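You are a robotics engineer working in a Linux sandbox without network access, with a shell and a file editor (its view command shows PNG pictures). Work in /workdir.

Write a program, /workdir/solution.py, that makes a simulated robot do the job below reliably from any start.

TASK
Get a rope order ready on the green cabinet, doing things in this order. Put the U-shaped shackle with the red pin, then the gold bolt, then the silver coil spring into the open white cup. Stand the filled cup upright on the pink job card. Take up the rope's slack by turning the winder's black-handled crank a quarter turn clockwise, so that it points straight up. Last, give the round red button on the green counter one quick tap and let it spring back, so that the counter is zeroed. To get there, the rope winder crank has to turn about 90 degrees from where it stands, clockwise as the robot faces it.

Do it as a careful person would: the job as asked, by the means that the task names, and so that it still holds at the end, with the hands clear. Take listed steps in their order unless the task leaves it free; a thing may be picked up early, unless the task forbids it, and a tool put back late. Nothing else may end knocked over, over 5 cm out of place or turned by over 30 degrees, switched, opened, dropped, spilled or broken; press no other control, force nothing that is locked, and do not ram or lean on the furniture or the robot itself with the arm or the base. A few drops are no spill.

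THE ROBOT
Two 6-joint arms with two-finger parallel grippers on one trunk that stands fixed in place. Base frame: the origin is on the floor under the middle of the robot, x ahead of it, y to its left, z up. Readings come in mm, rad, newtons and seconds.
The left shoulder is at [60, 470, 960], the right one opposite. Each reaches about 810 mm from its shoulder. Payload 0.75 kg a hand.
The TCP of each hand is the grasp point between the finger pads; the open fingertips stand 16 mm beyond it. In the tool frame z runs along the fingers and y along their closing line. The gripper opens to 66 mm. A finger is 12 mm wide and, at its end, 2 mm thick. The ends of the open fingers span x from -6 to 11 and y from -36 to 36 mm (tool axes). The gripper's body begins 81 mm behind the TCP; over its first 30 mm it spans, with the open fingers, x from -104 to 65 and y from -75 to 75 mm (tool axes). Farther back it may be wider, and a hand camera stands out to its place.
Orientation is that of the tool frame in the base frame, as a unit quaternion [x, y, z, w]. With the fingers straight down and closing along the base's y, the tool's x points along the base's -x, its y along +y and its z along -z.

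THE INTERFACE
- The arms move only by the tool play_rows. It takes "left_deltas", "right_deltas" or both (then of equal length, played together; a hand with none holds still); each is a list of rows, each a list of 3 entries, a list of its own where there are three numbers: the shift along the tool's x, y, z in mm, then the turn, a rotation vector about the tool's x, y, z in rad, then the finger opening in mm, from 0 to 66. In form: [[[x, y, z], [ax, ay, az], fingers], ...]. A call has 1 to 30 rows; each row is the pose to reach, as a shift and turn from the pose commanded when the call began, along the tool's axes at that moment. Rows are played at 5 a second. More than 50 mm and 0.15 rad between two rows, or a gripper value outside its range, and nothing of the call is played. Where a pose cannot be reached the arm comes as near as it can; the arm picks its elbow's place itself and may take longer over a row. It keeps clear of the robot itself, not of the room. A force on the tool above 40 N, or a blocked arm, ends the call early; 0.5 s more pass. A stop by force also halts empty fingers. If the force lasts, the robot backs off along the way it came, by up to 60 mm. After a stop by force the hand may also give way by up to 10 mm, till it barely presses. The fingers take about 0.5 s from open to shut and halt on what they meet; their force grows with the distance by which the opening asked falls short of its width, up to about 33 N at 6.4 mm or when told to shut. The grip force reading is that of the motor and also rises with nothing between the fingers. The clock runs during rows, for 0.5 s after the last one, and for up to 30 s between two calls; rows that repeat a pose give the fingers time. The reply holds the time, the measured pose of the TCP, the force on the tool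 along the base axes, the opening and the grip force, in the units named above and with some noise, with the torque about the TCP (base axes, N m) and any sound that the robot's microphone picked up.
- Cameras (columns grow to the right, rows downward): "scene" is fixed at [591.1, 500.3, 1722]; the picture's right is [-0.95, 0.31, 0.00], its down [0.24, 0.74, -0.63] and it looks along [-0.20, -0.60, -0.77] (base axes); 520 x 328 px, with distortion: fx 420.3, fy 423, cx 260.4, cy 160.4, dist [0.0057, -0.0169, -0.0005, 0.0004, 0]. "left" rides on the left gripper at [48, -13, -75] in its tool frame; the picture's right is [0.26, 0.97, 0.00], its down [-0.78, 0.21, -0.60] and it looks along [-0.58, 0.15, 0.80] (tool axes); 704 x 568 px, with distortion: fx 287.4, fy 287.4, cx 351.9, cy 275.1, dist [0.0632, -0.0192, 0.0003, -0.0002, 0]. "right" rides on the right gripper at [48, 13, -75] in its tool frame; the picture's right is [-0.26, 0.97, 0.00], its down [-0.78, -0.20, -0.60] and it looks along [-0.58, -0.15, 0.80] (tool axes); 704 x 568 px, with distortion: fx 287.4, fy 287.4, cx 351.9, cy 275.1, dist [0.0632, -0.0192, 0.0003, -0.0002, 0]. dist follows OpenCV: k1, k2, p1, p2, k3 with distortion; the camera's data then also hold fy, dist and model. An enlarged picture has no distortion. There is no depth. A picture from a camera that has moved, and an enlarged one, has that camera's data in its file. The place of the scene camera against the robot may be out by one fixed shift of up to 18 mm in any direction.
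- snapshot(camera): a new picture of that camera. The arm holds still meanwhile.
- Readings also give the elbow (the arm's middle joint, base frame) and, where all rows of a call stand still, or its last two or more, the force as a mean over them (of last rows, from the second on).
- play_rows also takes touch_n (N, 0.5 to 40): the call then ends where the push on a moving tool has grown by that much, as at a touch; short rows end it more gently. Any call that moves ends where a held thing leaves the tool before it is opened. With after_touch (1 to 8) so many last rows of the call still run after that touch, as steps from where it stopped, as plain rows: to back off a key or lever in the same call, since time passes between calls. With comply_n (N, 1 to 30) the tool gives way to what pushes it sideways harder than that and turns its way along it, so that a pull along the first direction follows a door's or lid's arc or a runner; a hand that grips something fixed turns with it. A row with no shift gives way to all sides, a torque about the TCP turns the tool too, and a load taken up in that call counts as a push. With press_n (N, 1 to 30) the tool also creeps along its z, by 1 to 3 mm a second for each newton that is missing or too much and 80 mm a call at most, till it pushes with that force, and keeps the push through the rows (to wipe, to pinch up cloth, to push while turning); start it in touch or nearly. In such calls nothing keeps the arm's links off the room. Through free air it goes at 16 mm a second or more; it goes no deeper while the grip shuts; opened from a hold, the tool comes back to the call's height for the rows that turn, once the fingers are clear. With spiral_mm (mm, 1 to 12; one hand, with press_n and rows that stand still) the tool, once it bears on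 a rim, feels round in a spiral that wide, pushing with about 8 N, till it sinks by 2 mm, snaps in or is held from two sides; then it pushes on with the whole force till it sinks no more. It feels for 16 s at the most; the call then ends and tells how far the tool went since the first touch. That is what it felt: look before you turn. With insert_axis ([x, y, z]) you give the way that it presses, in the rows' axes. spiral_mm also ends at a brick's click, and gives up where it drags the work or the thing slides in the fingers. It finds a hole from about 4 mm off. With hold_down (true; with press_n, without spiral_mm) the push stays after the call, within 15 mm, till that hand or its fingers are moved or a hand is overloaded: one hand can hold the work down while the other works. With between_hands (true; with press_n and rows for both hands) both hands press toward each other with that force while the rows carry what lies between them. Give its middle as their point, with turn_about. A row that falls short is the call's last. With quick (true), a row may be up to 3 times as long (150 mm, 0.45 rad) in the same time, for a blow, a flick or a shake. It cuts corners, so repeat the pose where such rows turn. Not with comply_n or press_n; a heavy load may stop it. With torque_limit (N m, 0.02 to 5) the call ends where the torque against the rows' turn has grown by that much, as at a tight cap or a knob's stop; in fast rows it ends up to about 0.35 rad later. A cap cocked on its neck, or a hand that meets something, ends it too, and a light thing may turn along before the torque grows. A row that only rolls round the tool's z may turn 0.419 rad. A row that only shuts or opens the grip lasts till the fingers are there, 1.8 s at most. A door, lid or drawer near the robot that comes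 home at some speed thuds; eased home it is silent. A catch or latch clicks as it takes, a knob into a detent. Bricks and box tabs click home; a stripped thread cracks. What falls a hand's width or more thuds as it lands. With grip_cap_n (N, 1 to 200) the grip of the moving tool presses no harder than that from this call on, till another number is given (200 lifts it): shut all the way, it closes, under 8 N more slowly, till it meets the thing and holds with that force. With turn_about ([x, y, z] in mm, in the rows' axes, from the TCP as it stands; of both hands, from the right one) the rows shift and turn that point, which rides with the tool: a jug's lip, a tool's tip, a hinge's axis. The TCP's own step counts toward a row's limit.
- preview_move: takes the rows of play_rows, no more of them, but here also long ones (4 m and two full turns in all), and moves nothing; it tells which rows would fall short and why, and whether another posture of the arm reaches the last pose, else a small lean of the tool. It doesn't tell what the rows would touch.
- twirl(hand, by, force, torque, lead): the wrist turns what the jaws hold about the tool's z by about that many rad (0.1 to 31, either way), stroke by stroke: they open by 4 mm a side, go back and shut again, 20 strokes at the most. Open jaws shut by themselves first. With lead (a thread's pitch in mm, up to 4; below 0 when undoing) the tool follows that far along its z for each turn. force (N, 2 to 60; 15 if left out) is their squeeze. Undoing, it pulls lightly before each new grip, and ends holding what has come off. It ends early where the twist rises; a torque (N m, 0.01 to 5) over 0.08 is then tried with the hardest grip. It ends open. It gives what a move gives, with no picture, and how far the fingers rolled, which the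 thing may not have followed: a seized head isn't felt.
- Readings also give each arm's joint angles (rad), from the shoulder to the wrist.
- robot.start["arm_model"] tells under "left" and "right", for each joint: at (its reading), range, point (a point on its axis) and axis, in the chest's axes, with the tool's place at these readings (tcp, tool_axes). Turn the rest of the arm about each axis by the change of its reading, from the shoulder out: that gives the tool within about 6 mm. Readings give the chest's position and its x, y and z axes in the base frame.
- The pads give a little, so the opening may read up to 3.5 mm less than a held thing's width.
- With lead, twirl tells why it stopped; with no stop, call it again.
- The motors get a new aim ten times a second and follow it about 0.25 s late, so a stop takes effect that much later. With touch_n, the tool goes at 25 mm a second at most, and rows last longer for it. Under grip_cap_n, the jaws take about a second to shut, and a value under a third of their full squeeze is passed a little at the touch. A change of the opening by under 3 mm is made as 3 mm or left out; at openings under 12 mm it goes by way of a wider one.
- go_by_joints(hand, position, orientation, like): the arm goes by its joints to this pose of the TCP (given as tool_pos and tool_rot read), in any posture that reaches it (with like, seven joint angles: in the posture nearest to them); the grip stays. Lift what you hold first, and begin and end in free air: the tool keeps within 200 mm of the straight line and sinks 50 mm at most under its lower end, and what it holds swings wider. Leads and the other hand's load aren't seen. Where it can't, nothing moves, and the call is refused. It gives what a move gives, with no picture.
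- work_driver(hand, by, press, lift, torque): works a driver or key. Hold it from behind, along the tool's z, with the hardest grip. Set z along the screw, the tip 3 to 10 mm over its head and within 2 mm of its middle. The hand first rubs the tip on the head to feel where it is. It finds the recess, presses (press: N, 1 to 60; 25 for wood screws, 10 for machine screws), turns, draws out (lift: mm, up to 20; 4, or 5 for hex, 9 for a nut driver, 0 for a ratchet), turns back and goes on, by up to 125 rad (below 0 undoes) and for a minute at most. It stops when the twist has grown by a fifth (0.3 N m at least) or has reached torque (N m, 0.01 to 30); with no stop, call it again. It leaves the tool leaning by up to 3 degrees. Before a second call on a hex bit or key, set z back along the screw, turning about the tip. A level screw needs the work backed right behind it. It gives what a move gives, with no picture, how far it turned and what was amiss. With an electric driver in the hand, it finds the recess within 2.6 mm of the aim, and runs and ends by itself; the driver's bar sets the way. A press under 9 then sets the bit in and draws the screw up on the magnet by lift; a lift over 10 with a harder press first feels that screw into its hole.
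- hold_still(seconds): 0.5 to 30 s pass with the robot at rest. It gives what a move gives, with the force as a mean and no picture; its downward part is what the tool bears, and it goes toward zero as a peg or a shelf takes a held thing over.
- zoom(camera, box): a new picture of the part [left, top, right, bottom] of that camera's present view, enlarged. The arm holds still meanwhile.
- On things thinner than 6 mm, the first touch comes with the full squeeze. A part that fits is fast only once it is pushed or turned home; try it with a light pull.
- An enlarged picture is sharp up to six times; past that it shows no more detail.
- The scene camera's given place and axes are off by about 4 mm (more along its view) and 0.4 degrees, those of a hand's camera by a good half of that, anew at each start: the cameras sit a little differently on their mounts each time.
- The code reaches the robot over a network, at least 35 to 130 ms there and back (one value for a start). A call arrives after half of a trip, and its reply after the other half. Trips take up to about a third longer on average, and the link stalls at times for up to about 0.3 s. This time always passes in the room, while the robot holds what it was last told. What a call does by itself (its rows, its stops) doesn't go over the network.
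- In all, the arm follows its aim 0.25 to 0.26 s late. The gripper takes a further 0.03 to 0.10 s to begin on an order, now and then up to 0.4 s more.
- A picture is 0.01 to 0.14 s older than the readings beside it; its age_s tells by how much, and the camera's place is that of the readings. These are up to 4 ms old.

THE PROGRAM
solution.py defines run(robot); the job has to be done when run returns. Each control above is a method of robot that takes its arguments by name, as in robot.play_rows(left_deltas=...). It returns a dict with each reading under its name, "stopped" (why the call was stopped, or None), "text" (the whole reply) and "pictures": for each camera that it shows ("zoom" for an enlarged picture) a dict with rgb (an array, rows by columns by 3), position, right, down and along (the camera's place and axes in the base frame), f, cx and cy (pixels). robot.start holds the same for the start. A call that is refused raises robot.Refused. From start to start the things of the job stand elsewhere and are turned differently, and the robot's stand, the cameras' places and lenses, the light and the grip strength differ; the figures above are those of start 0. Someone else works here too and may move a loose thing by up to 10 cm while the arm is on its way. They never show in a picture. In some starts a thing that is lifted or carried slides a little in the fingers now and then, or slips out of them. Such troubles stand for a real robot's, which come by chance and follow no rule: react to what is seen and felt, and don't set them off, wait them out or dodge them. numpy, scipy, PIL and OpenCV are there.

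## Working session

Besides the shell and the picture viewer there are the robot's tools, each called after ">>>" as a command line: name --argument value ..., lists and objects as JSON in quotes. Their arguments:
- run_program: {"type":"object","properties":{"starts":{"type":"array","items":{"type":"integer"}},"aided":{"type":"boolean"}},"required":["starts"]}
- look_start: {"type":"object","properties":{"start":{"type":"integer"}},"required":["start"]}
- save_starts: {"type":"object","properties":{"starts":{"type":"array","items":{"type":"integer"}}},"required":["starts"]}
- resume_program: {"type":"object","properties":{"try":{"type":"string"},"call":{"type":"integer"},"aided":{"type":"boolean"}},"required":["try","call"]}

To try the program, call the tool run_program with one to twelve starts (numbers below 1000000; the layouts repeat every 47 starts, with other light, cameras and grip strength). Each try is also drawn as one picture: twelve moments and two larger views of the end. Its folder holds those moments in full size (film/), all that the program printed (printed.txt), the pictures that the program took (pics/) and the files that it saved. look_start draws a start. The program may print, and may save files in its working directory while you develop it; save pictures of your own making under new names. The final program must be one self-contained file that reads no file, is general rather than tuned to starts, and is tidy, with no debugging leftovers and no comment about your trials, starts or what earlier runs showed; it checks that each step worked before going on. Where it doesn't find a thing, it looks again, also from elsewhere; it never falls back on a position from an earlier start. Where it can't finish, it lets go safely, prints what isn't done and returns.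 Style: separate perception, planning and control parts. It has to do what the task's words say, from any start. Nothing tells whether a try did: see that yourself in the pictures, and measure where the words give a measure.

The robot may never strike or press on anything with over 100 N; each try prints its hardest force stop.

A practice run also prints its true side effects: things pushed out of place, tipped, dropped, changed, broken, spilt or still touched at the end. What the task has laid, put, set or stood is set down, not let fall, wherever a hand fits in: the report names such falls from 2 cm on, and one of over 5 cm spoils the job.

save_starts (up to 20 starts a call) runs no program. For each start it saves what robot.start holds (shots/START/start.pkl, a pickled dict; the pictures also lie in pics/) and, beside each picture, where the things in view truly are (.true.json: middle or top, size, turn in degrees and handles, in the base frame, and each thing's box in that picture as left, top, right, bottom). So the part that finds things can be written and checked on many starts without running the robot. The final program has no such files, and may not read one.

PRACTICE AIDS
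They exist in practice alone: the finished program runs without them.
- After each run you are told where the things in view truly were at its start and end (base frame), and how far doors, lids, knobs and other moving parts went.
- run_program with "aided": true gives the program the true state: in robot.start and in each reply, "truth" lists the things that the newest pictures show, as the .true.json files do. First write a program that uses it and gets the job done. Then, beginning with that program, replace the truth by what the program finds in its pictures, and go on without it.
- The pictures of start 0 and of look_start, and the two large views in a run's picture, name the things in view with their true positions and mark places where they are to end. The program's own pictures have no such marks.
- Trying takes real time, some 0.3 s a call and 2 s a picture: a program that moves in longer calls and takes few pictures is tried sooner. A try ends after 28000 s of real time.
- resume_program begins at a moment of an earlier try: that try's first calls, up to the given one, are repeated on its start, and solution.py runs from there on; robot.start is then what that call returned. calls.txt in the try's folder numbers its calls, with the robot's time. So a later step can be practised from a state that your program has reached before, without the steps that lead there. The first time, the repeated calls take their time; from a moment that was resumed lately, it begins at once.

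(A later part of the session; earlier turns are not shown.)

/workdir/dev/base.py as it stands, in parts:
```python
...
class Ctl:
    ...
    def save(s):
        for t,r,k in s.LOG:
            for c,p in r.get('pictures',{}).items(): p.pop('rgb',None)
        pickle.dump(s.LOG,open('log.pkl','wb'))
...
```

View /workdir/view/counters041.png

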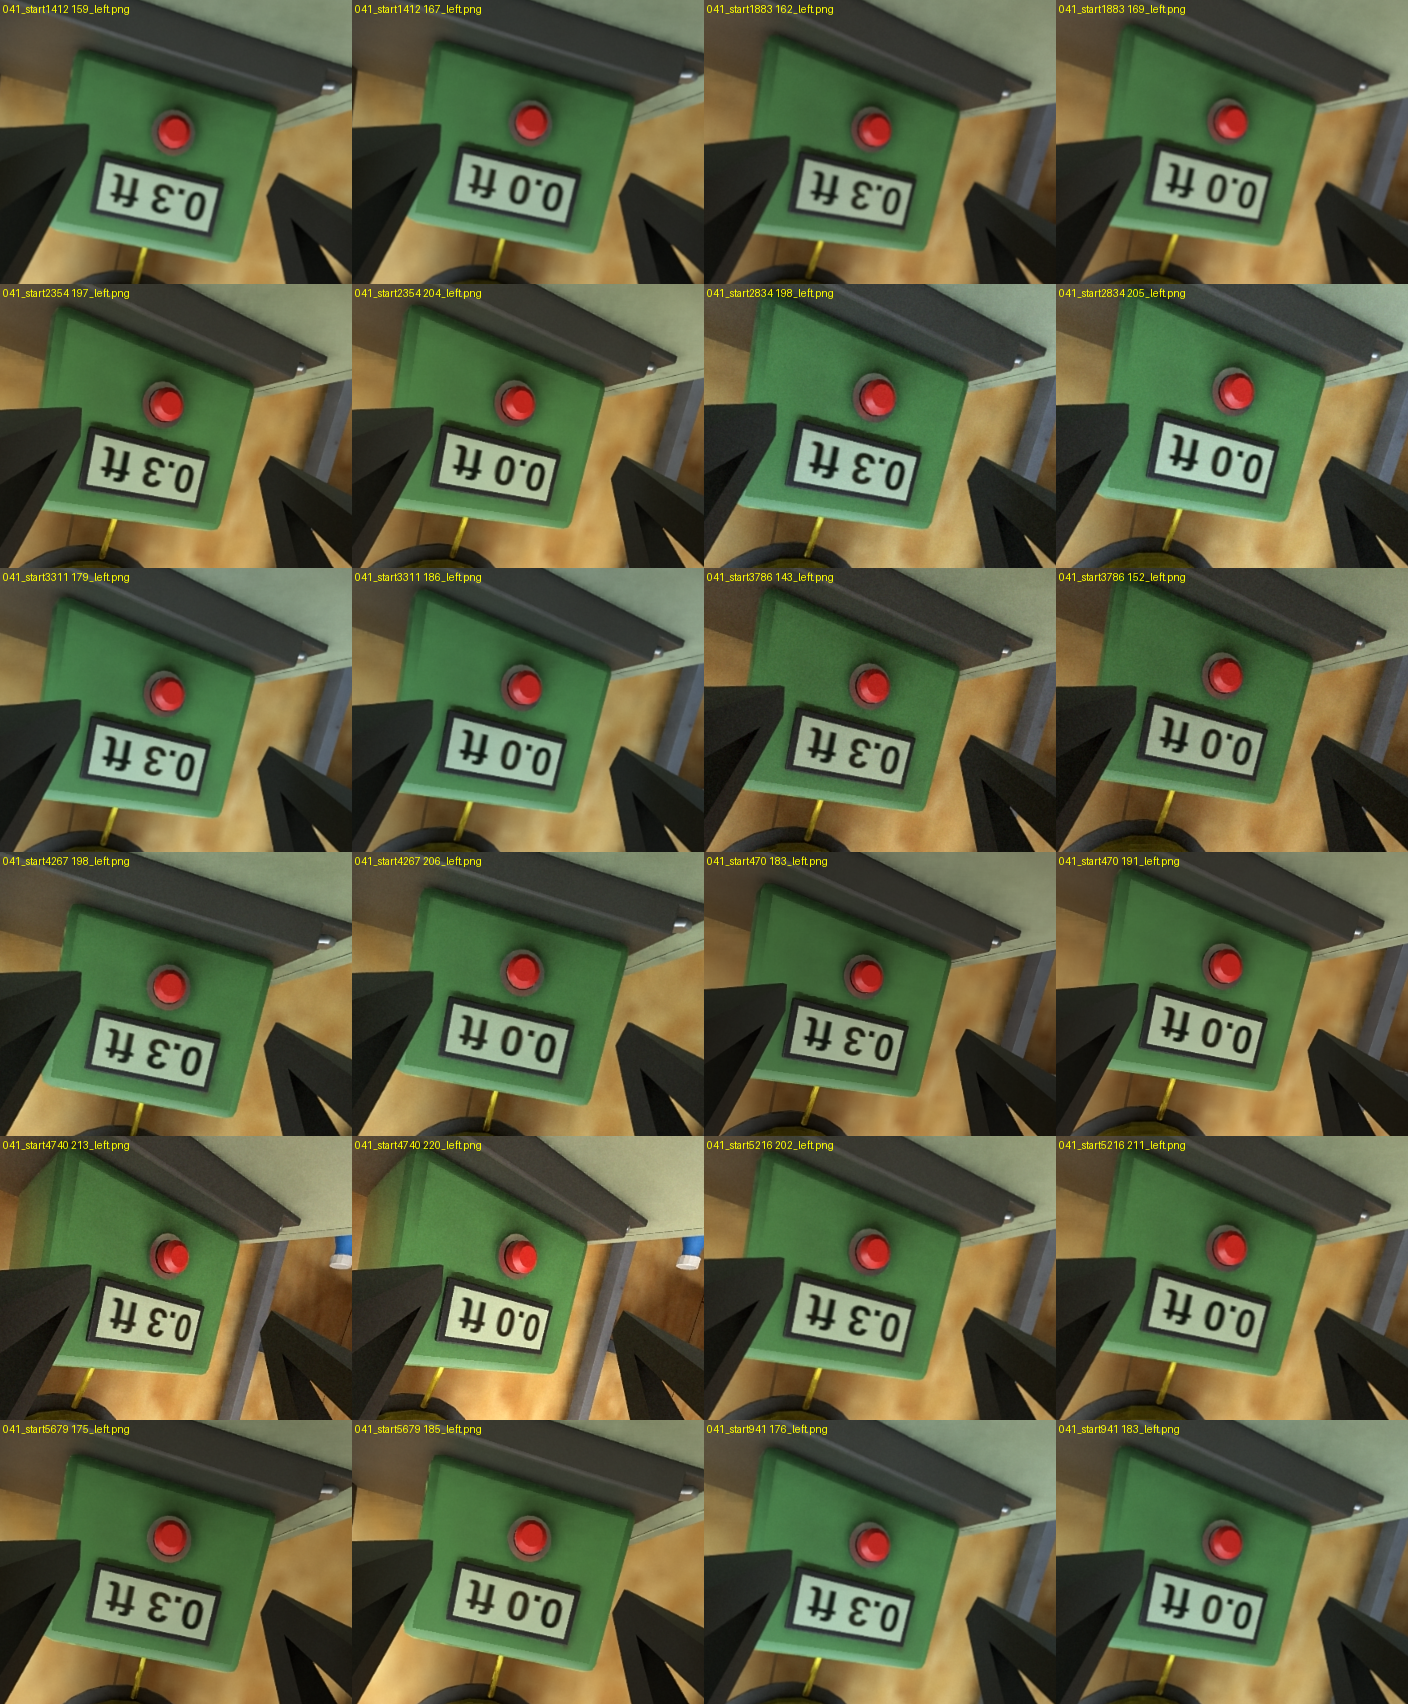

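View /workdir/runs/041_start4740/film.png

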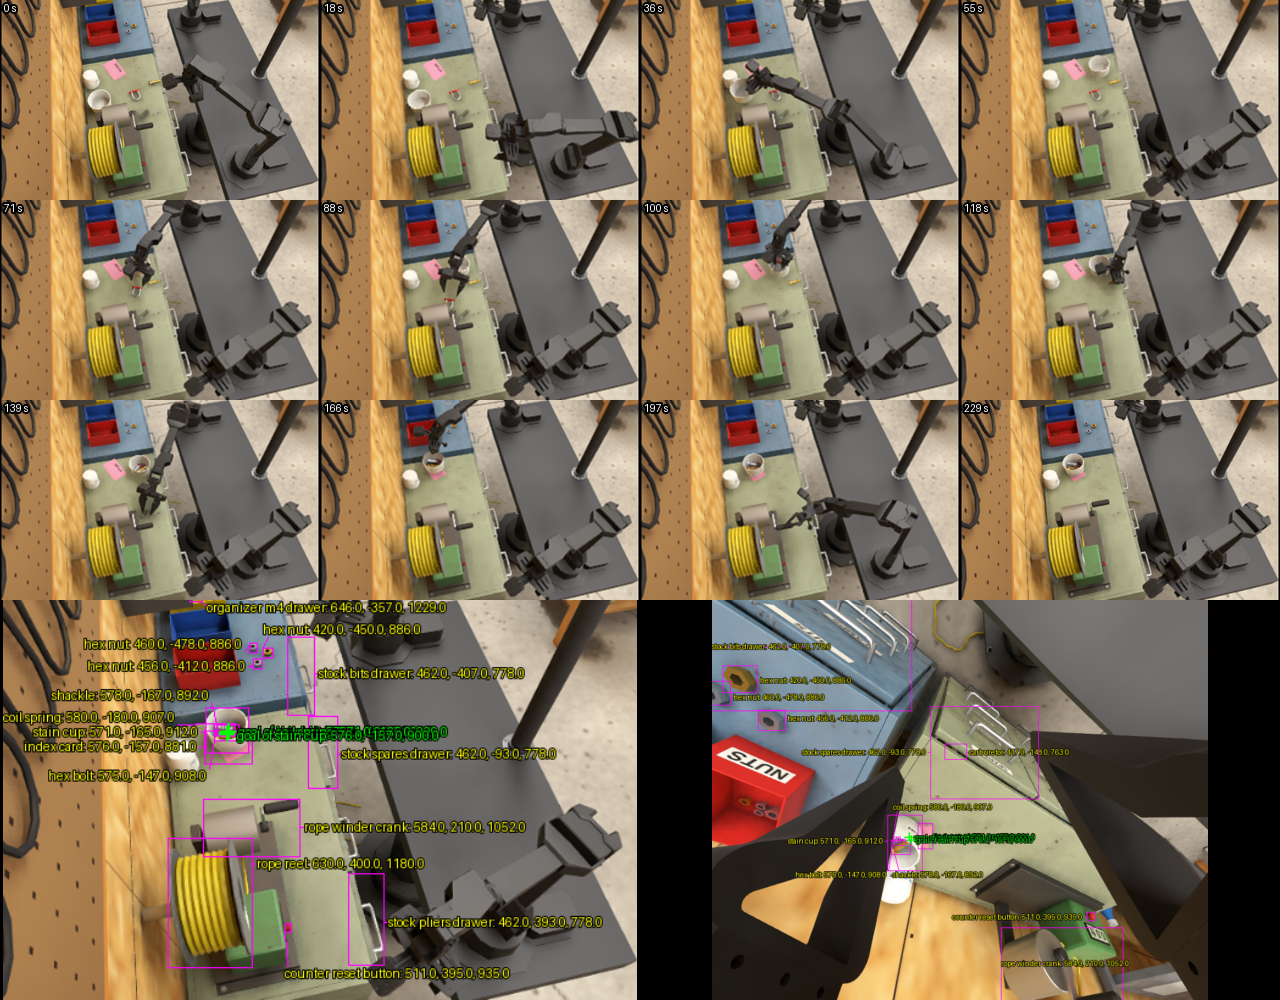

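```bash
cd /workdir; ls runs/041_start4740/pics runs/041_start4740/film | tr '\n' ' '; echo; grep -n "stop\|force" runs/041_start4740/calls.txt | head; cat dev/pics.py; python - <<'EOF'
from PIL import Image, ImageDraw
import glob
fs=[f for f in sorted(glob.glob('/workdir/runs/041_start4740/pics/*_right.png')) if 57<=int(f.split('/')[-1][:3])<=100]
print(fs)
im=Image.new('RGB',(528*3,426*2))
for i,f in enumerate(fs[:6]):
    a=Image.open(f).convert('RGB').resize((528,426)); ImageDraw.Draw(a).text((3,3),f.split('/')[-1],fill='yellow'); im.paste(a,(i%3*528,i//3*426))
im.save('/workdir/view/a.png')
EOF
```

```text
runs/041_start4740/film: 00_0s.png 01_18s.png 02_36s.png 03_55s.png 04_71s.png 05_88s.png 06_100s.png 07_118s.png 08_139s.png 09_166s.png 10_197s.png 11_229s.png  runs/041_start4740/pics: 000_left.json 000_left.png 000_right.json 000_right.png 000_scene.json 000_scene.png 007_right.json 007_right.png 010_right.json 010_right.png 014_right.json 014_right.png 019_left.json 019_left.png 022_left.json 022_left.png 026_left.json 026_left.png 048_left.json 048_left.png 053_right.json 053_right.png 065_right.json 065_right.png 069_right.json 069_right.png 082_right.json 082_right.png 085_right.json 085_right.png 096_right.json 096_right.png 109_right.json 109_right.png 113_right.json 113_right.png 123_right.json 123_right.png 133_right.json 133_right.png 136_right.json 136_right.png 146_right.json 146_right.png 155_right.json 155_right.png 159_right.json 159_right.png 174_right.json 174_right.png 178_right.json 178_right.png 181_right.json 181_right.png 184_right.json 184_right.png 189_left.json 189_left.png 192_left.json 192_left.png 195_left.json 195_left.png 209_left.json 209_left.png 213_left.json 213_left.png 220_left.json 220_left.png 
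from off import *
F=files(sys.argv[1]); sel=eval(sys.argv[2]); cols=int(sys.argv[3]) if len(sys.argv)>3 else 4; w=int(sys.argv[4]) if len(sys.argv)>4 else 352
sel=[n for n in F if n in sel]
sheet([cv2.imread(F[n]) for n in sel],'../view/a.png',cols,w,['call %d'%n for n in sel]); print(sel)
['/workdir/runs/041_start4740/pics/065_right.png', '/workdir/runs/041_start4740/pics/069_right.png', '/workdir/runs/041_start4740/pics/082_right.png', '/workdir/runs/041_start4740/pics/085_right.png', '/workdir/runs/041_start4740/pics/096_right.png']
```

View /workdir/view/a.png

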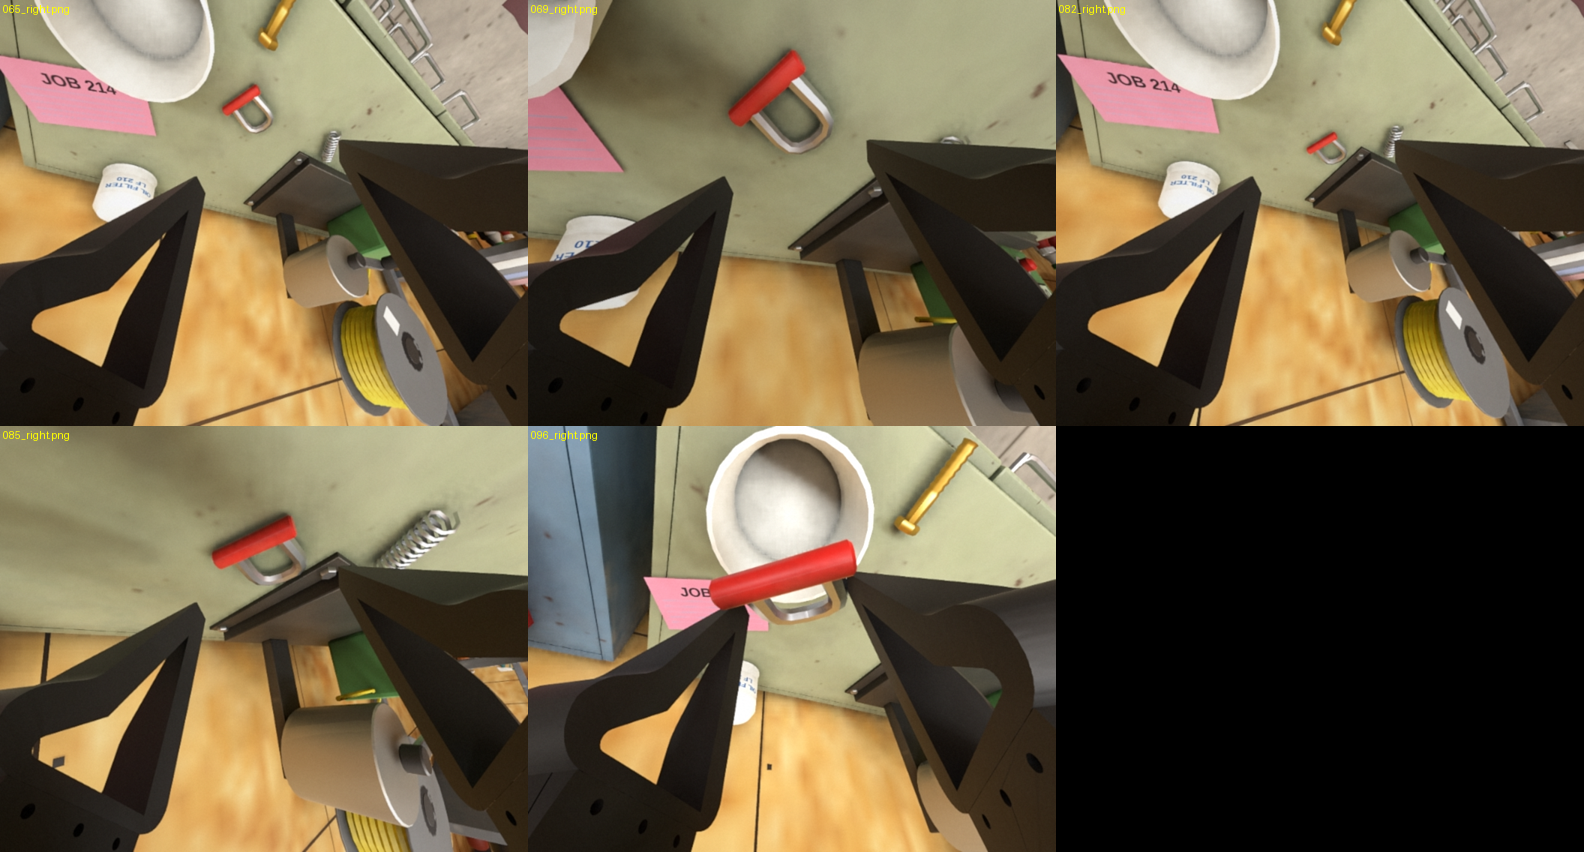

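```bash
cd /workdir; cat > dev/sheet.py <<'EOF'
"""sheet.py <run folder> <from s> <to s> [cols] [px]: the program's hand pictures in that time -> view/a.png"""
import sys, glob
from PIL import Image, ImageDraw
a,b=int(sys.argv[2]),int(sys.argv[3]); cols=int(sys.argv[4]) if len(sys.argv)>4 else 4; w=int(sys.argv[5]) if len(sys.argv)>5 else 320
h=w*568//704
fs=[f for f in sorted(glob.glob(f'/workdir/runs/{sys.argv[1]}/pics/*.png')) if a<=int(f.split('/')[-1][:3])<=b and 'scene' not in f]
im=Image.new('RGB',(w*cols,h*((len(fs)+cols-1)//cols)))
for i,f in enumerate(fs):
    p=Image.open(f).convert('RGB').resize((w,h)); ImageDraw.Draw(p).text((3,3),f.split('/')[-1],fill='yellow'); im.paste(p,(i%cols*w,i//cols*h))
im.save('/workdir/view/a.png')
EOF
python dev/sheet.py 041_start5679 15 140 5 260
```

```text
(no output)
```

View /workdir/view/a.png

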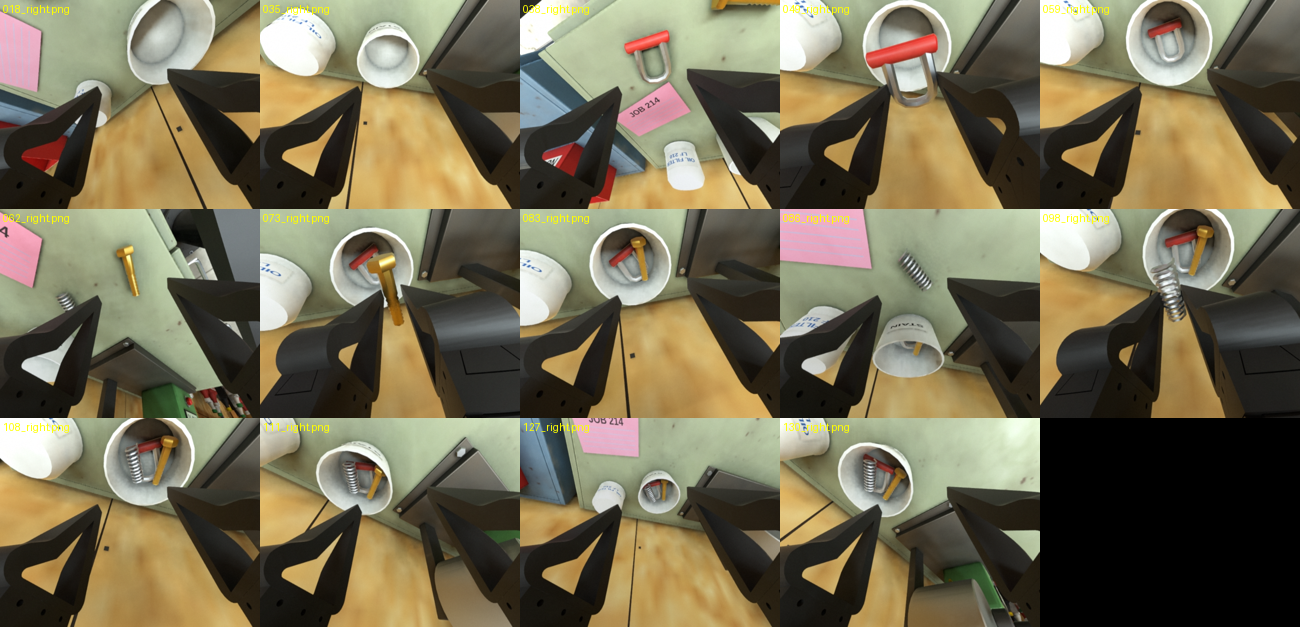

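>>> run_program --starts '[6115,6586,7057,7528,7999,8470,8941,9412,9883,10355,10826,11297]'

```text
start 6115: the program ran to its end; ended at 197 s after 152 calls; force stops 0; side effects: none; picture: runs/042_start6115/film.png
truly, at the start (base frame, mm): shackle middle [401.0, -323.0, 885.0], turned 138.0 degrees; stain cup middle [564.0, -143.0, 910.0], turned 13.0 degrees; hex bolt middle [375.0, -214.0, 891.0], turned 178.0 degrees; coil spring middle [364.0, -104.0, 889.0], turned 69.0 degrees; index card middle [529.0, -335.0, 881.0], turned 122.0 degrees; rope winder crank middle [534.0, 12.0, 1050.0], turned to 90.0 degrees (shut 0.0, open 360.0); counter reset button middle [461.0, 195.0, 935.0], slid to -0.0 (shut 0.0, open 6.0); rope reel middle [580.0, 200.0, 1180.0], turned to 55.8 degrees (shut 0.0, open 360.0); shop towel middle [480.0, 774.0, 1001.0], its own corners [[328.0, 852.0, 1001.0], [329.0, 847.0, 1003.0], [629.0, 848.0, 1003.0], [629.0, 848.0, 1001.0]], 56% lying open; stock spares drawer middle [412.0, -293.0, 778.0], slid to 0.0 (shut 0.0, open 288.0); stock drivers drawer middle [412.0, -50.0, 778.0], slid to 0.0 (shut 0.0, open 288.0); new oil filter middle [648.0, -300.0, 918.0], turned -90.0 degrees
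truly, at the end (base frame, mm): shackle middle [529.0, -339.0, 892.0], turned -156.0 degrees; stain cup middle [525.0, -340.0, 912.0], turned -8.0 degrees; hex bolt middle [509.0, -323.0, 905.0], turned -138.0 degrees; coil spring middle [530.0, -354.0, 906.0], turned 23.0 degrees; index card middle [530.0, -334.0, 881.0], turned 122.0 degrees; rope winder crank middle [534.0, 10.0, 1052.0], turned to 179.1 degrees (shut 0.0, open 360.0); counter reset button middle [461.0, 195.0, 935.0], slid to -0.0 (shut 0.0, open 6.0); rope reel middle [580.0, 200.0, 1180.0], turned to 111.1 degrees (shut 0.0, open 360.0); stock spares drawer middle [412.0, -293.0, 778.0], slid to 0.0 (shut 0.0, open 288.0); hex nut middle [406.0, -612.0, 886.0], turned -81.0 degrees; stock pliers drawer middle [412.0, 193.0, 778.0], slid to 0.0 (shut 0.0, open 288.0); hex nut middle [370.0, -650.0, 886.0], turned -108.0 degrees; organizer m4 drawer middle [596.0, -557.0, 1229.0], slid to -0.0 (shut 0.0, open 116.0); hex nut middle [410.0, -678.0, 886.0], turned -70.0 degrees; nut bin middle [550.0, -600.0, 917.0], turned -90.0 degrees; new oil filter middle [648.0, -300.0, 918.0], turned -90.0 degrees
truly, parts that move: rope winder crank turns from 0 (shut) to 360 (open) degrees: 90 at the start, 90 to 179.1 on the way, 179.1 at the end; counter reset button slides from 0 (shut) to 6 (open) mm: -0 at the start, -0 to -0 on the way, -0 at the end; rope reel turns from 0 (shut) to 360 (open) degrees: 55.8 at the start, 55.8 to 111.1 on the way, 111.1 at the end; stock spares drawer slides from 0 (shut) to 288 (open) mm: 0 at the start, 0 to 0 on the way, 0 at the end; stock drivers drawer slides from 0 (shut) to 288 (open) mm: 0 at the start, 0 to 0 on the way, 0 at the end; organizer m4 drawer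 slides from 0 (shut) to 116 (open) mm: -0 at the start, -0 to -0 on the way, -0 at the end; organizer m5 drawer slides from 0 (shut) to 116 (open) mm: 0 at the start, 0 to 0 on the way, 0 at the end; stock brushes drawer slides from 0 (shut) to 288 (open) mm: 0 at the start, 0 to 0 on the way, 0 at the end

start 6586: the program ran to its end; ended at 240 s after 184 calls; force stops 0; side effects: none; picture: runs/042_start6586/film.png
truly, at the start (base frame, mm): shackle middle [358.0, -218.0, 885.0], turned 113.0 degrees; stain cup middle [624.0, -17.0, 910.0], turned 154.0 degrees; hex bolt middle [331.0, -64.0, 891.0], turned -5.0 degrees; coil spring middle [422.0, -17.0, 889.0], turned 104.0 degrees; index card middle [477.0, -225.0, 881.0], turned -35.0 degrees; rope winder crank middle [534.0, 162.0, 1050.0], turned to 90.0 degrees (shut 0.0, open 360.0); counter reset button middle [461.0, 345.0, 935.0], slid to -0.0 (shut 0.0, open 6.0); rope reel middle [580.0, 350.0, 1180.0], turned to 55.8 degrees (shut 0.0, open 360.0); stock drivers drawer middle [412.0, 100.0, 778.0], slid to 0.0 (shut 0.0, open 288.0); stock spares drawer middle [412.0, -143.0, 778.0], slid to 0.0 (shut 0.0, open 288.0); stock pliers drawer middle [412.0, 343.0, 778.0], slid to 0.0 (shut 0.0, open 288.0); new oil filter middle [600.0, -194.0, 917.0], turned -90.0 degrees
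truly, at the end (base frame, mm): shackle middle [487.0, -220.0, 892.0], turned 34.0 degrees; stain cup middle [479.0, -220.0, 912.0], turned 153.0 degrees; hex bolt middle [474.0, -200.0, 908.0], turned 9.0 degrees; coil spring middle [486.0, -233.0, 907.0], turned 3.0 degrees; index card middle [479.0, -223.0, 881.0], turned -35.0 degrees; rope winder crank middle [534.0, 160.0, 1052.0], turned to 179.4 degrees (shut 0.0, open 360.0); counter reset button middle [461.0, 345.0, 935.0], slid to -0.0 (shut 0.0, open 6.0); rope reel middle [580.0, 350.0, 1180.0], turned to 111.2 degrees (shut 0.0, open 360.0); hex nut middle [406.0, -462.0, 886.0], turned -81.0 degrees; hex nut middle [370.0, -500.0, 886.0], turned -108.0 degrees; stock spares drawer middle [412.0, -143.0, 778.0], slid to 0.0 (shut 0.0, open 288.0); new oil filter middle [600.0, -194.0, 917.0], turned -90.0 degrees; stock pliers drawer middle [412.0, 343.0, 778.0], slid to 0.0 (shut 0.0, open 288.0); organizer m4 drawer middle [596.0, -407.0, 1229.0], slid to -0.0 (shut 0.0, open 116.0); nut bin middle [550.0, -450.0, 917.0], turned -90.0 degrees; organizer 5/16 drawer middle [596.0, -407.0, 1295.0], slid to 0.0 (shut 0.0, open 116.0)
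truly, parts that move: rope winder crank turns from 0 (shut) to 360 (open) degrees: 90 at the start, 90 to 179.4 on the way, 179.4 at the end; counter reset button slides from 0 (shut) to 6 (open) mm: -0 at the start, -0 to -0 on the way, -0 at the end; rope reel turns from 0 (shut) to 360 (open) degrees: 55.8 at the start, 55.8 to 111.2 on the way, 111.2 at the end; stock drivers drawer slides from 0 (shut) to 288 (open) mm: 0 at the start, 0 to 0 on the way, 0 at the end; stock spares drawer slides from 0 (shut) to 288 (open) mm: 0 at the start, 0 to 0 on the way, 0 at the end; stock pliers drawer slides from 0 (shut) to 288 (open) mm: 0 at the start, 0 to 0 on the way, 0 at the end; organizer m4 drawer slides from 0 (shut) to 116 (open) mm: -0 at the start, -0 to -0 on the way, -0 at the end; organizer 5/16 drawer slides from 0 (shut) to 116 (open) mm: 0 at the start, 0 to 0 on the way, 0 at the end

start 7057: the program ran to its end; ended at 193 s after 157 calls; force stops 0; side effects: none; picture: runs/042_start7057/film.png
truly, at the start (base frame, mm): shackle middle [343.0, -245.0, 885.0], turned -126.0 degrees; stain cup middle [454.0, -60.0, 910.0], turned 129.0 degrees; hex bolt middle [327.0, -100.0, 891.0], turned 123.0 degrees; coil spring middle [357.0, 101.0, 889.0], turned 29.0 degrees; index card middle [445.0, -257.0, 881.0], turned 79.0 degrees; rope winder crank middle [484.0, 112.0, 1050.0], turned to 90.0 degrees (shut 0.0, open 360.0); counter reset button middle [411.0, 295.0, 935.0], slid to -0.0 (shut 0.0, open 6.0); organizer m4 drawer middle [546.0, -457.0, 1229.0], slid to -0.0 (shut 0.0, open 116.0); organizer 5/16 drawer middle [546.0, -457.0, 1295.0], slid to 0.0 (shut 0.0, open 116.0); hex nut middle [356.0, -512.0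, 886.0], turned -81.0 degrees; hex nut middle [320.0, -550.0, 886.0], turned -108.0 degrees; hex nut middle [360.0, -578.0, 886.0], turned -70.0 degrees; organizer clips drawer middle [546.0, -457.0, 1360.0], slid to 0.0 (shut 0.0, open 116.0); nut bin middle [500.0, -500.0, 917.0], turned -90.0 degrees; organizer keys drawer middle [546.0, -538.0, 1360.0], slid to 0.0 (shut 0.0, open 116.0); rope reel middle [530.0, 300.0, 1180.0], turned to 55.8 degrees (shut 0.0, open 360.0)
truly, at the end (base frame, mm): shackle middle [453.0, -260.0, 892.0], turned -156.0 degrees; stain cup middle [449.0, -259.0, 912.0], turned 100.0 degrees; hex bolt middle [460.0, -251.0, 909.0], turned -1.0 degrees; coil spring middle [454.0, -272.0, 906.0], turned -5.0 degrees; index card middle [446.0, -255.0, 881.0], turned 79.0 degrees; rope winder crank middle [484.0, 110.0, 1052.0], turned to 180.5 degrees (shut 0.0, open 360.0); counter reset button middle [411.0, 295.0, 935.0], slid to -0.0 (shut 0.0, open 6.0); rope reel middle [530.0, 300.0, 1180.0], turned to 111.9 degrees (shut 0.0, open 360.0); hex nut middle [356.0, -512.0, 886.0], turned -81.0 degrees; hex nut middle [320.0, -550.0, 886.0], turned -108.0 degrees; stock spares drawer middle [362.0, -193.0, 778.0], slid to 0.0 (shut 0.0, open 288.0); stock pliers drawer middle [362.0, 293.0, 778.0], slid to 0.0 (shut 0.0, open 288.0); organizer m4 drawer middle [546.0, -457.0, 1229.0], slid to -0.0 (shut 0.0, open 116.0); new oil filter middle [550.0, -229.0, 917.0], turned -90.0 degrees; nut bin middle [500.0, -500.0, 917.0], turned -90.0 degrees; organizer 5/16 drawer middle [546.0, -457.0, 1295.0], slid to 0.0 (shut 0.0, open 116.0)
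truly, parts that move: rope winder crank turns from 0 (shut) to 360 (open) degrees: 90 at the start, 87.6 to 180.5 on the way, 180.5 at the end; counter reset button slides from 0 (shut) to 6 (open) mm: -0 at the start, -0 to -0 on the way, -0 at the end; organizer m4 drawer slides from 0 (shut) to 116 (open) mm: -0 at the start, -0 to -0 on the way, -0 at the end; organizer 5/16 drawer slides from 0 (shut) to 116 (open) mm: 0 at the start, 0 to 0 on the way, 0 at the end; organizer clips drawer slides from 0 (shut) to 116 (open) mm: 0 at the start, 0 to 0 on the way, 0 at the end; organizer keys drawer slides from 0 (shut) to 116 (open) mm: 0 at the start, 0 to 0 on the way, 0 at the end; rope reel turns from 0 (shut) to 360 (open) degrees: 55.8 at the start, 54.3 to 111.9 on the way, 111.9 at the end; stock pliers drawer slides from 0 (shut) to 288 (open) mm: 0 at the start, 0 to 0 on the way, 0 at the end

start 7528: the program ran to its end; ended at 204 s after 160 calls; force stops 0; side effects: none; picture: runs/042_start7528/film.png
truly, at the start (base frame, mm): shackle middle [296.0, -237.0, 885.0], turned -106.0 degrees; stain cup middle [496.0, -74.0, 910.0], turned -85.0 degrees; hex bolt middle [325.0, -154.0, 891.0], turned 66.0 degrees; coil spring middle [372.0, -23.0, 889.0], turned -4.0 degrees; index card middle [442.0, -268.0, 881.0], turned 98.0 degrees; rope winder crank middle [484.0, 112.0, 1050.0], turned to 90.0 degrees (shut 0.0, open 360.0); counter reset button middle [411.0, 295.0, 935.0], slid to -0.0 (shut 0.0, open 6.0); rope reel middle [530.0, 300.0, 1180.0], turned to 55.8 degrees (shut 0.0, open 360.0); stock drivers drawer middle [362.0, 50.0, 778.0], slid to 0.0 (shut 0.0, open 288.0); new oil filter middle [550.0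, -256.0, 917.0], turned -90.0 degrees; stock spares drawer middle [362.0, -193.0, 778.0], slid to 0.0 (shut 0.0, open 288.0); stock pliers drawer middle [362.0, 293.0, 778.0], slid to 0.0 (shut 0.0, open 288.0)
truly, at the end (base frame, mm): shackle middle [441.0, -276.0, 892.0], turned -151.0 degrees; stain cup middle [440.0, -269.0, 912.0], turned -104.0 degrees; hex bolt middle [433.0, -246.0, 906.0], turned 16.0 degrees; coil spring middle [445.0, -280.0, 907.0], turned -3.0 degrees; index card middle [445.0, -268.0, 881.0], turned 98.0 degrees; rope winder crank middle [484.0, 110.0, 1052.0], turned to 179.8 degrees (shut 0.0, open 360.0); counter reset button middle [411.0, 295.0, 935.0], slid to -0.0 (shut 0.0, open 6.0); rope reel middle [530.0, 300.0, 1180.0], turned to 111.5 degrees (shut 0.0, open 360.0); hex nut middle [356.0, -512.0, 886.0], turned -81.0 degrees; hex nut middle [320.0, -550.0, 886.0], turned -108.0 degrees; stock pliers drawer middle [362.0, 293.0, 778.0], slid to 0.0 (shut 0.0, open 288.0); stock spares drawer middle [362.0, -193.0, 778.0], slid to 0.0 (shut 0.0, open 288.0); new oil filter middle [550.0, -256.0, 917.0], turned -90.0 degrees; hex nut middle [360.0, -578.0, 886.0], turned -70.0 degrees; nut bin middle [500.0, -500.0, 917.0], turned -90.0 degrees; stock bits drawer middle [362.0, -507.0, 778.0], slid to 0.0 (shut 0.0, open 288.0)
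truly, parts that move: rope winder crank turns from 0 (shut) to 360 (open) degrees: 90 at the start, 89.3 to 179.8 on the way, 179.8 at the end; counter reset button slides from 0 (shut) to 6 (open) mm: -0 at the start, -0 to -0 on the way, -0 at the end; rope reel turns from 0 (shut) to 360 (open) degrees: 55.8 at the start, 55.3 to 111.5 on the way, 111.5 at the end; stock drivers drawer slides from 0 (shut) to 288 (open) mm: 0 at the start, 0 to 0 on the way, 0 at the end; stock spares drawer slides from 0 (shut) to 288 (open) mm: 0 at the start, 0 to 0 on the way, 0 at the end; stock pliers drawer slides from 0 (shut) to 288 (open) mm: 0 at the start, 0 to 0 on the way, 0 at the end; stock brushes drawer slides from 0 (shut) to 288 (open) mm: 0 at the start, 0 to 0 on the way, 0 at the end; stock sprockets drawer slides from 0 (shut) to 288 (open) mm: 0 at the start, 0 to 0 on the way, 0 at the end
Trouble: what was held slipped out of the fingers

start 7999: the program ran to its end; ended at 257 s after 205 calls; force stops 0; side effects: none; picture: runs/042_start7999/film.png
truly, at the start (base frame, mm): shackle middle [429.0, -186.0, 885.0], turned 178.0 degrees; stain cup middle [612.0, -51.0, 910.0], turned -72.0 degrees; hex bolt middle [405.0, -106.0, 891.0], turned -47.0 degrees; coil spring middle [385.0, 129.0, 889.0], turned -26.0 degrees; index card middle [551.0, -275.0, 881.0], turned -155.0 degrees; rope winder crank middle [584.0, 112.0, 1050.0], turned to 90.0 degrees (shut 0.0, open 360.0); counter reset button middle [511.0, 295.0, 935.0], slid to -0.0 (shut 0.0, open 6.0); hex nut middle [420.0, -550.0, 886.0], turned -108.0 degrees; hex nut middle [456.0, -512.0, 886.0], turned -81.0 degrees; hex nut middle [460.0, -578.0, 886.0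], turned -70.0 degrees; organizer m4 drawer middle [646.0, -457.0, 1229.0], slid to -0.0 (shut 0.0, open 116.0); organizer m5 drawer middle [646.0, -538.0, 1229.0], slid to 0.0 (shut 0.0, open 116.0); organizer 5/16 drawer middle [646.0, -457.0, 1295.0], slid to 0.0 (shut 0.0, open 116.0); organizer 3/8 drawer middle [646.0, -538.0, 1295.0], slid to 0.0 (shut 0.0, open 116.0); organizer m6 drawer middle [646.0, -619.0, 1229.0], slid to 0.0 (shut 0.0, open 116.0); nut bin middle [600.0, -500.0, 917.0], turned -90.0 degrees
truly, at the end (base frame, mm): shackle middle [559.0, -282.0, 892.0], turned -163.0 degrees; stain cup middle [554.0, -280.0, 912.0], turned -84.0 degrees; hex bolt middle [553.0, -258.0, 906.0], turned 4.0 degrees; coil spring middle [557.0, -296.0, 906.0], turned -17.0 degrees; index card middle [553.0, -272.0, 881.0], turned -155.0 degrees; rope winder crank middle [584.0, 110.0, 1052.0], turned to 179.0 degrees (shut 0.0, open 360.0); counter reset button middle [511.0, 295.0, 935.0], slid to -0.0 (shut 0.0, open 6.0); hex nut middle [456.0, -512.0, 886.0], turned -81.0 degrees; rope reel middle [630.0, 300.0, 1180.0], turned to 111.0 degrees (shut 0.0, open 360.0); stock spares drawer middle [462.0, -193.0, 778.0], slid to 0.0 (shut 0.0, open 288.0); hex nut middle [420.0, -550.0, 886.0], turned -108.0 degrees; stock pliers drawer middle [462.0, 293.0, 778.0], slid to 0.0 (shut 0.0, open 288.0); organizer m4 drawer middle [646.0, -457.0, 1229.0], slid to -0.0 (shut 0.0, open 116.0); hex nut middle [460.0, -578.0, 886.0], turned -70.0 degrees; nut bin middle [600.0, -500.0, 917.0], turned -90.0 degrees; organizer 5/16 drawer middle [646.0, -457.0, 1295.0], slid to 0.0 (shut 0.0, open 116.0)
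truly, parts that move: rope winder crank turns from 0 (shut) to 360 (open) degrees: 90 at the start, 89.1 to 179 on the way, 179 at the end; counter reset button slides from 0 (shut) to 6 (open) mm: -0 at the start, -0 to -0 on the way, -0 at the end; organizer m4 drawer slides from 0 (shut) to 116 (open) mm: -0 at the start, -0 to -0 on the way, -0 at the end; organizer m5 drawer slides from 0 (shut) to 116 (open) mm: 0 at the start, 0 to 0 on the way, 0 at the end; organizer 5/16 drawer slides from 0 (shut) to 116 (open) mm: 0 at the start, 0 to 0 on the way, 0 at the end; organizer 3/8 drawer slides from 0 (shut) to 116 (open) mm: 0 at the start, 0 to 0 on the way, 0 at the end; organizer m6 drawer slides from 0 (shut) to 116 (open) mm: 0 at the start, 0 to 0 on the way, 0 at the end; rope reel turns from 0 (shut) to 360 (open) degrees: 55.8 at the start, 55.3 to 111 on the way, 111 at the end

start 8470: the program ran to its end; ended at 222 s after 177 calls; force stops 0; side effects: none; picture: runs/042_start8470/film.png
truly, at the start (base frame, mm): shackle middle [422.0, -376.0, 885.0], turned -132.0 degrees; stain cup middle [582.0, -161.0, 910.0], turned -161.0 degrees; hex bolt middle [405.0, -197.0, 891.0], turned -86.0 degrees; coil spring middle [468.0, -83.0, 889.0], turned -16.0 degrees; index card middle [545.0, -311.0, 881.0], turned 81.0 degrees; rope winder crank middle [584.0, 12.0, 1050.0], turned to 90.0 degrees (shut 0.0, open 360.0); counter reset button middle [511.0, 195.0, 935.0], slid to -0.0 (shut 0.0, open 6.0); rope reel middle [630.0, 200.0, 1180.0], turned to 55.8 degrees (shut 0.0, open 360.0); stock spares drawer middle [462.0, -293.0, 778.0], slid to 0.0 (shut 0.0, open 288.0); stock drivers drawer middle [462.0,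 -50.0, 778.0], slid to 0.0 (shut 0.0, open 288.0); screwdriver middle [497.0, -101.0, 746.0], turned 21.0 degrees; stock pliers drawer middle [462.0, 193.0, 778.0], slid to 0.0 (shut 0.0, open 288.0); screwdriver middle [461.0, 44.0, 746.0], turned 0.0 degrees; carburetor middle [417.0, -348.0, 763.0], turned -84.0 degrees
truly, at the end (base frame, mm): shackle middle [575.0, -323.0, 892.0], turned -149.0 degrees; stain cup middle [572.0, -320.0, 912.0], turned -140.0 degrees; hex bolt middle [568.0, -299.0, 907.0], turned -163.0 degrees; coil spring middle [578.0, -337.0, 906.0], turned 9.0 degrees; index card middle [574.0, -324.0, 881.0], turned 82.0 degrees; rope winder crank middle [584.0, 10.0, 1052.0], turned to 180.5 degrees (shut 0.0, open 360.0); counter reset button middle [511.0, 195.0, 935.0], slid to -0.0 (shut 0.0, open 6.0); rope reel middle [630.0, 200.0, 1180.0], turned to 111.9 degrees (shut 0.0, open 360.0); hex nut middle [456.0, -612.0, 886.0], turned -81.0 degrees; hex nut middle [420.0, -650.0, 886.0], turned -108.0 degrees; stock spares drawer middle [462.0, -293.0, 778.0], slid to 0.0 (shut 0.0, open 288.0); stock pliers drawer middle [462.0, 193.0, 778.0], slid to 0.0 (shut 0.0, open 288.0); organizer m4 drawer middle [646.0, -557.0, 1229.0], slid to -0.0 (shut 0.0, open 116.0); hex nut middle [460.0, -678.0, 886.0], turned -70.0 degrees; nut bin middle [600.0, -600.0, 917.0], turned -90.0 degrees; new oil filter middle [680.0, -300.0, 917.0], turned -90.0 degrees
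truly, parts that move: rope winder crank turns from 0 (shut) to 360 (open) degrees: 90 at the start, 90 to 180.5 on the way, 180.5 at the end; counter reset button slides from 0 (shut) to 6 (open) mm: -0 at the start, -0 to -0 on the way, -0 at the end; rope reel turns from 0 (shut) to 360 (open) degrees: 55.8 at the start, 55.8 to 111.9 on the way, 111.9 at the end; stock spares drawer slides from 0 (shut) to 288 (open) mm: 0 at the start, 0 to 0 on the way, 0 at the end; stock drivers drawer slides from 0 (shut) to 288 (open) mm: 0 at the start, 0 to 0 on the way, 0 at the end; stock pliers drawer slides from 0 (shut) to 288 (open) mm: 0 at the start, 0 to 0 on the way, 0 at the end; organizer m4 drawer slides from 0 (shut) to 116 (open) mm: -0 at the start, -0 to -0 on the way, -0 at the end; stock sprockets drawer slides from 0 (shut) to 288 (open) mm: 0 at the start, 0 to 0 on the way, 0 at the end
Trouble: what was held slipped out of the fingers

start 8941: the program ran to its end; ended at 245 s after 205 calls; force stops 0; side effects: none; picture: runs/042_start8941/film.png
truly, at the start (base frame, mm): shackle middle [388.0, -268.0, 885.0], turned -32.0 degrees; stain cup middle [584.0, -51.0, 910.0], turned -142.0 degrees; hex bolt middle [434.0, -145.0, 891.0], turned -123.0 degrees; coil spring middle [440.0, -77.0, 889.0], turned -137.0 degrees; index card middle [526.0, -277.0, 881.0], turned 163.0 degrees; rope winder crank middle [584.0, 112.0, 1050.0], turned to 90.0 degrees (shut 0.0, open 360.0); counter reset button middle [511.0, 295.0, 935.0], slid to -0.0 (shut 0.0, open 6.0); rope reel middle [630.0, 300.0, 1180.0], turned to 55.8 degrees (shut 0.0, open 360.0); stock spares drawer middle [462.0, -193.0, 778.0], slid to 0.0 (shut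 0.0, open 288.0); stock drivers drawer middle [462.0, 50.0, 778.0], slid to 0.0 (shut 0.0, open 288.0); screwdriver middle [497.0, -1.0, 746.0], turned 21.0 degrees; screwdriver middle [461.0, 144.0, 746.0], turned 0.0 degrees; carburetor middle [417.0, -248.0, 763.0], turned -84.0 degrees
truly, at the end (base frame, mm): shackle middle [541.0, -273.0, 892.0], turned 28.0 degrees; stain cup middle [527.0, -270.0, 912.0], turned -111.0 degrees; hex bolt middle [523.0, -247.0, 905.0], turned -171.0 degrees; coil spring middle [544.0, -272.0, 906.0], turned -152.0 degrees; index card middle [528.0, -277.0, 881.0], turned 163.0 degrees; rope winder crank middle [584.0, 110.0, 1052.0], turned to 180.0 degrees (shut 0.0, open 360.0); counter reset button middle [511.0, 295.0, 935.0], slid to -0.0 (shut 0.0, open 6.0); hex nut middle [456.0, -512.0, 886.0], turned -81.0 degrees; rope reel middle [630.0, 300.0, 1180.0], turned to 111.6 degrees (shut 0.0, open 360.0); stock spares drawer middle [462.0, -193.0, 778.0], slid to 0.0 (shut 0.0, open 288.0); hex nut middle [420.0, -550.0, 886.0], turned -108.0 degrees; new oil filter middle [650.0, -232.0, 917.0], turned -90.0 degrees; stock pliers drawer middle [462.0, 293.0, 778.0], slid to 0.0 (shut 0.0, open 288.0); hex nut middle [460.0, -578.0, 886.0], turned -70.0 degrees; nut bin middle [600.0, -500.0, 917.0], turned -90.0 degrees; stock bits drawer middle [462.0, -507.0, 778.0], slid to 0.0 (shut 0.0, open 288.0)
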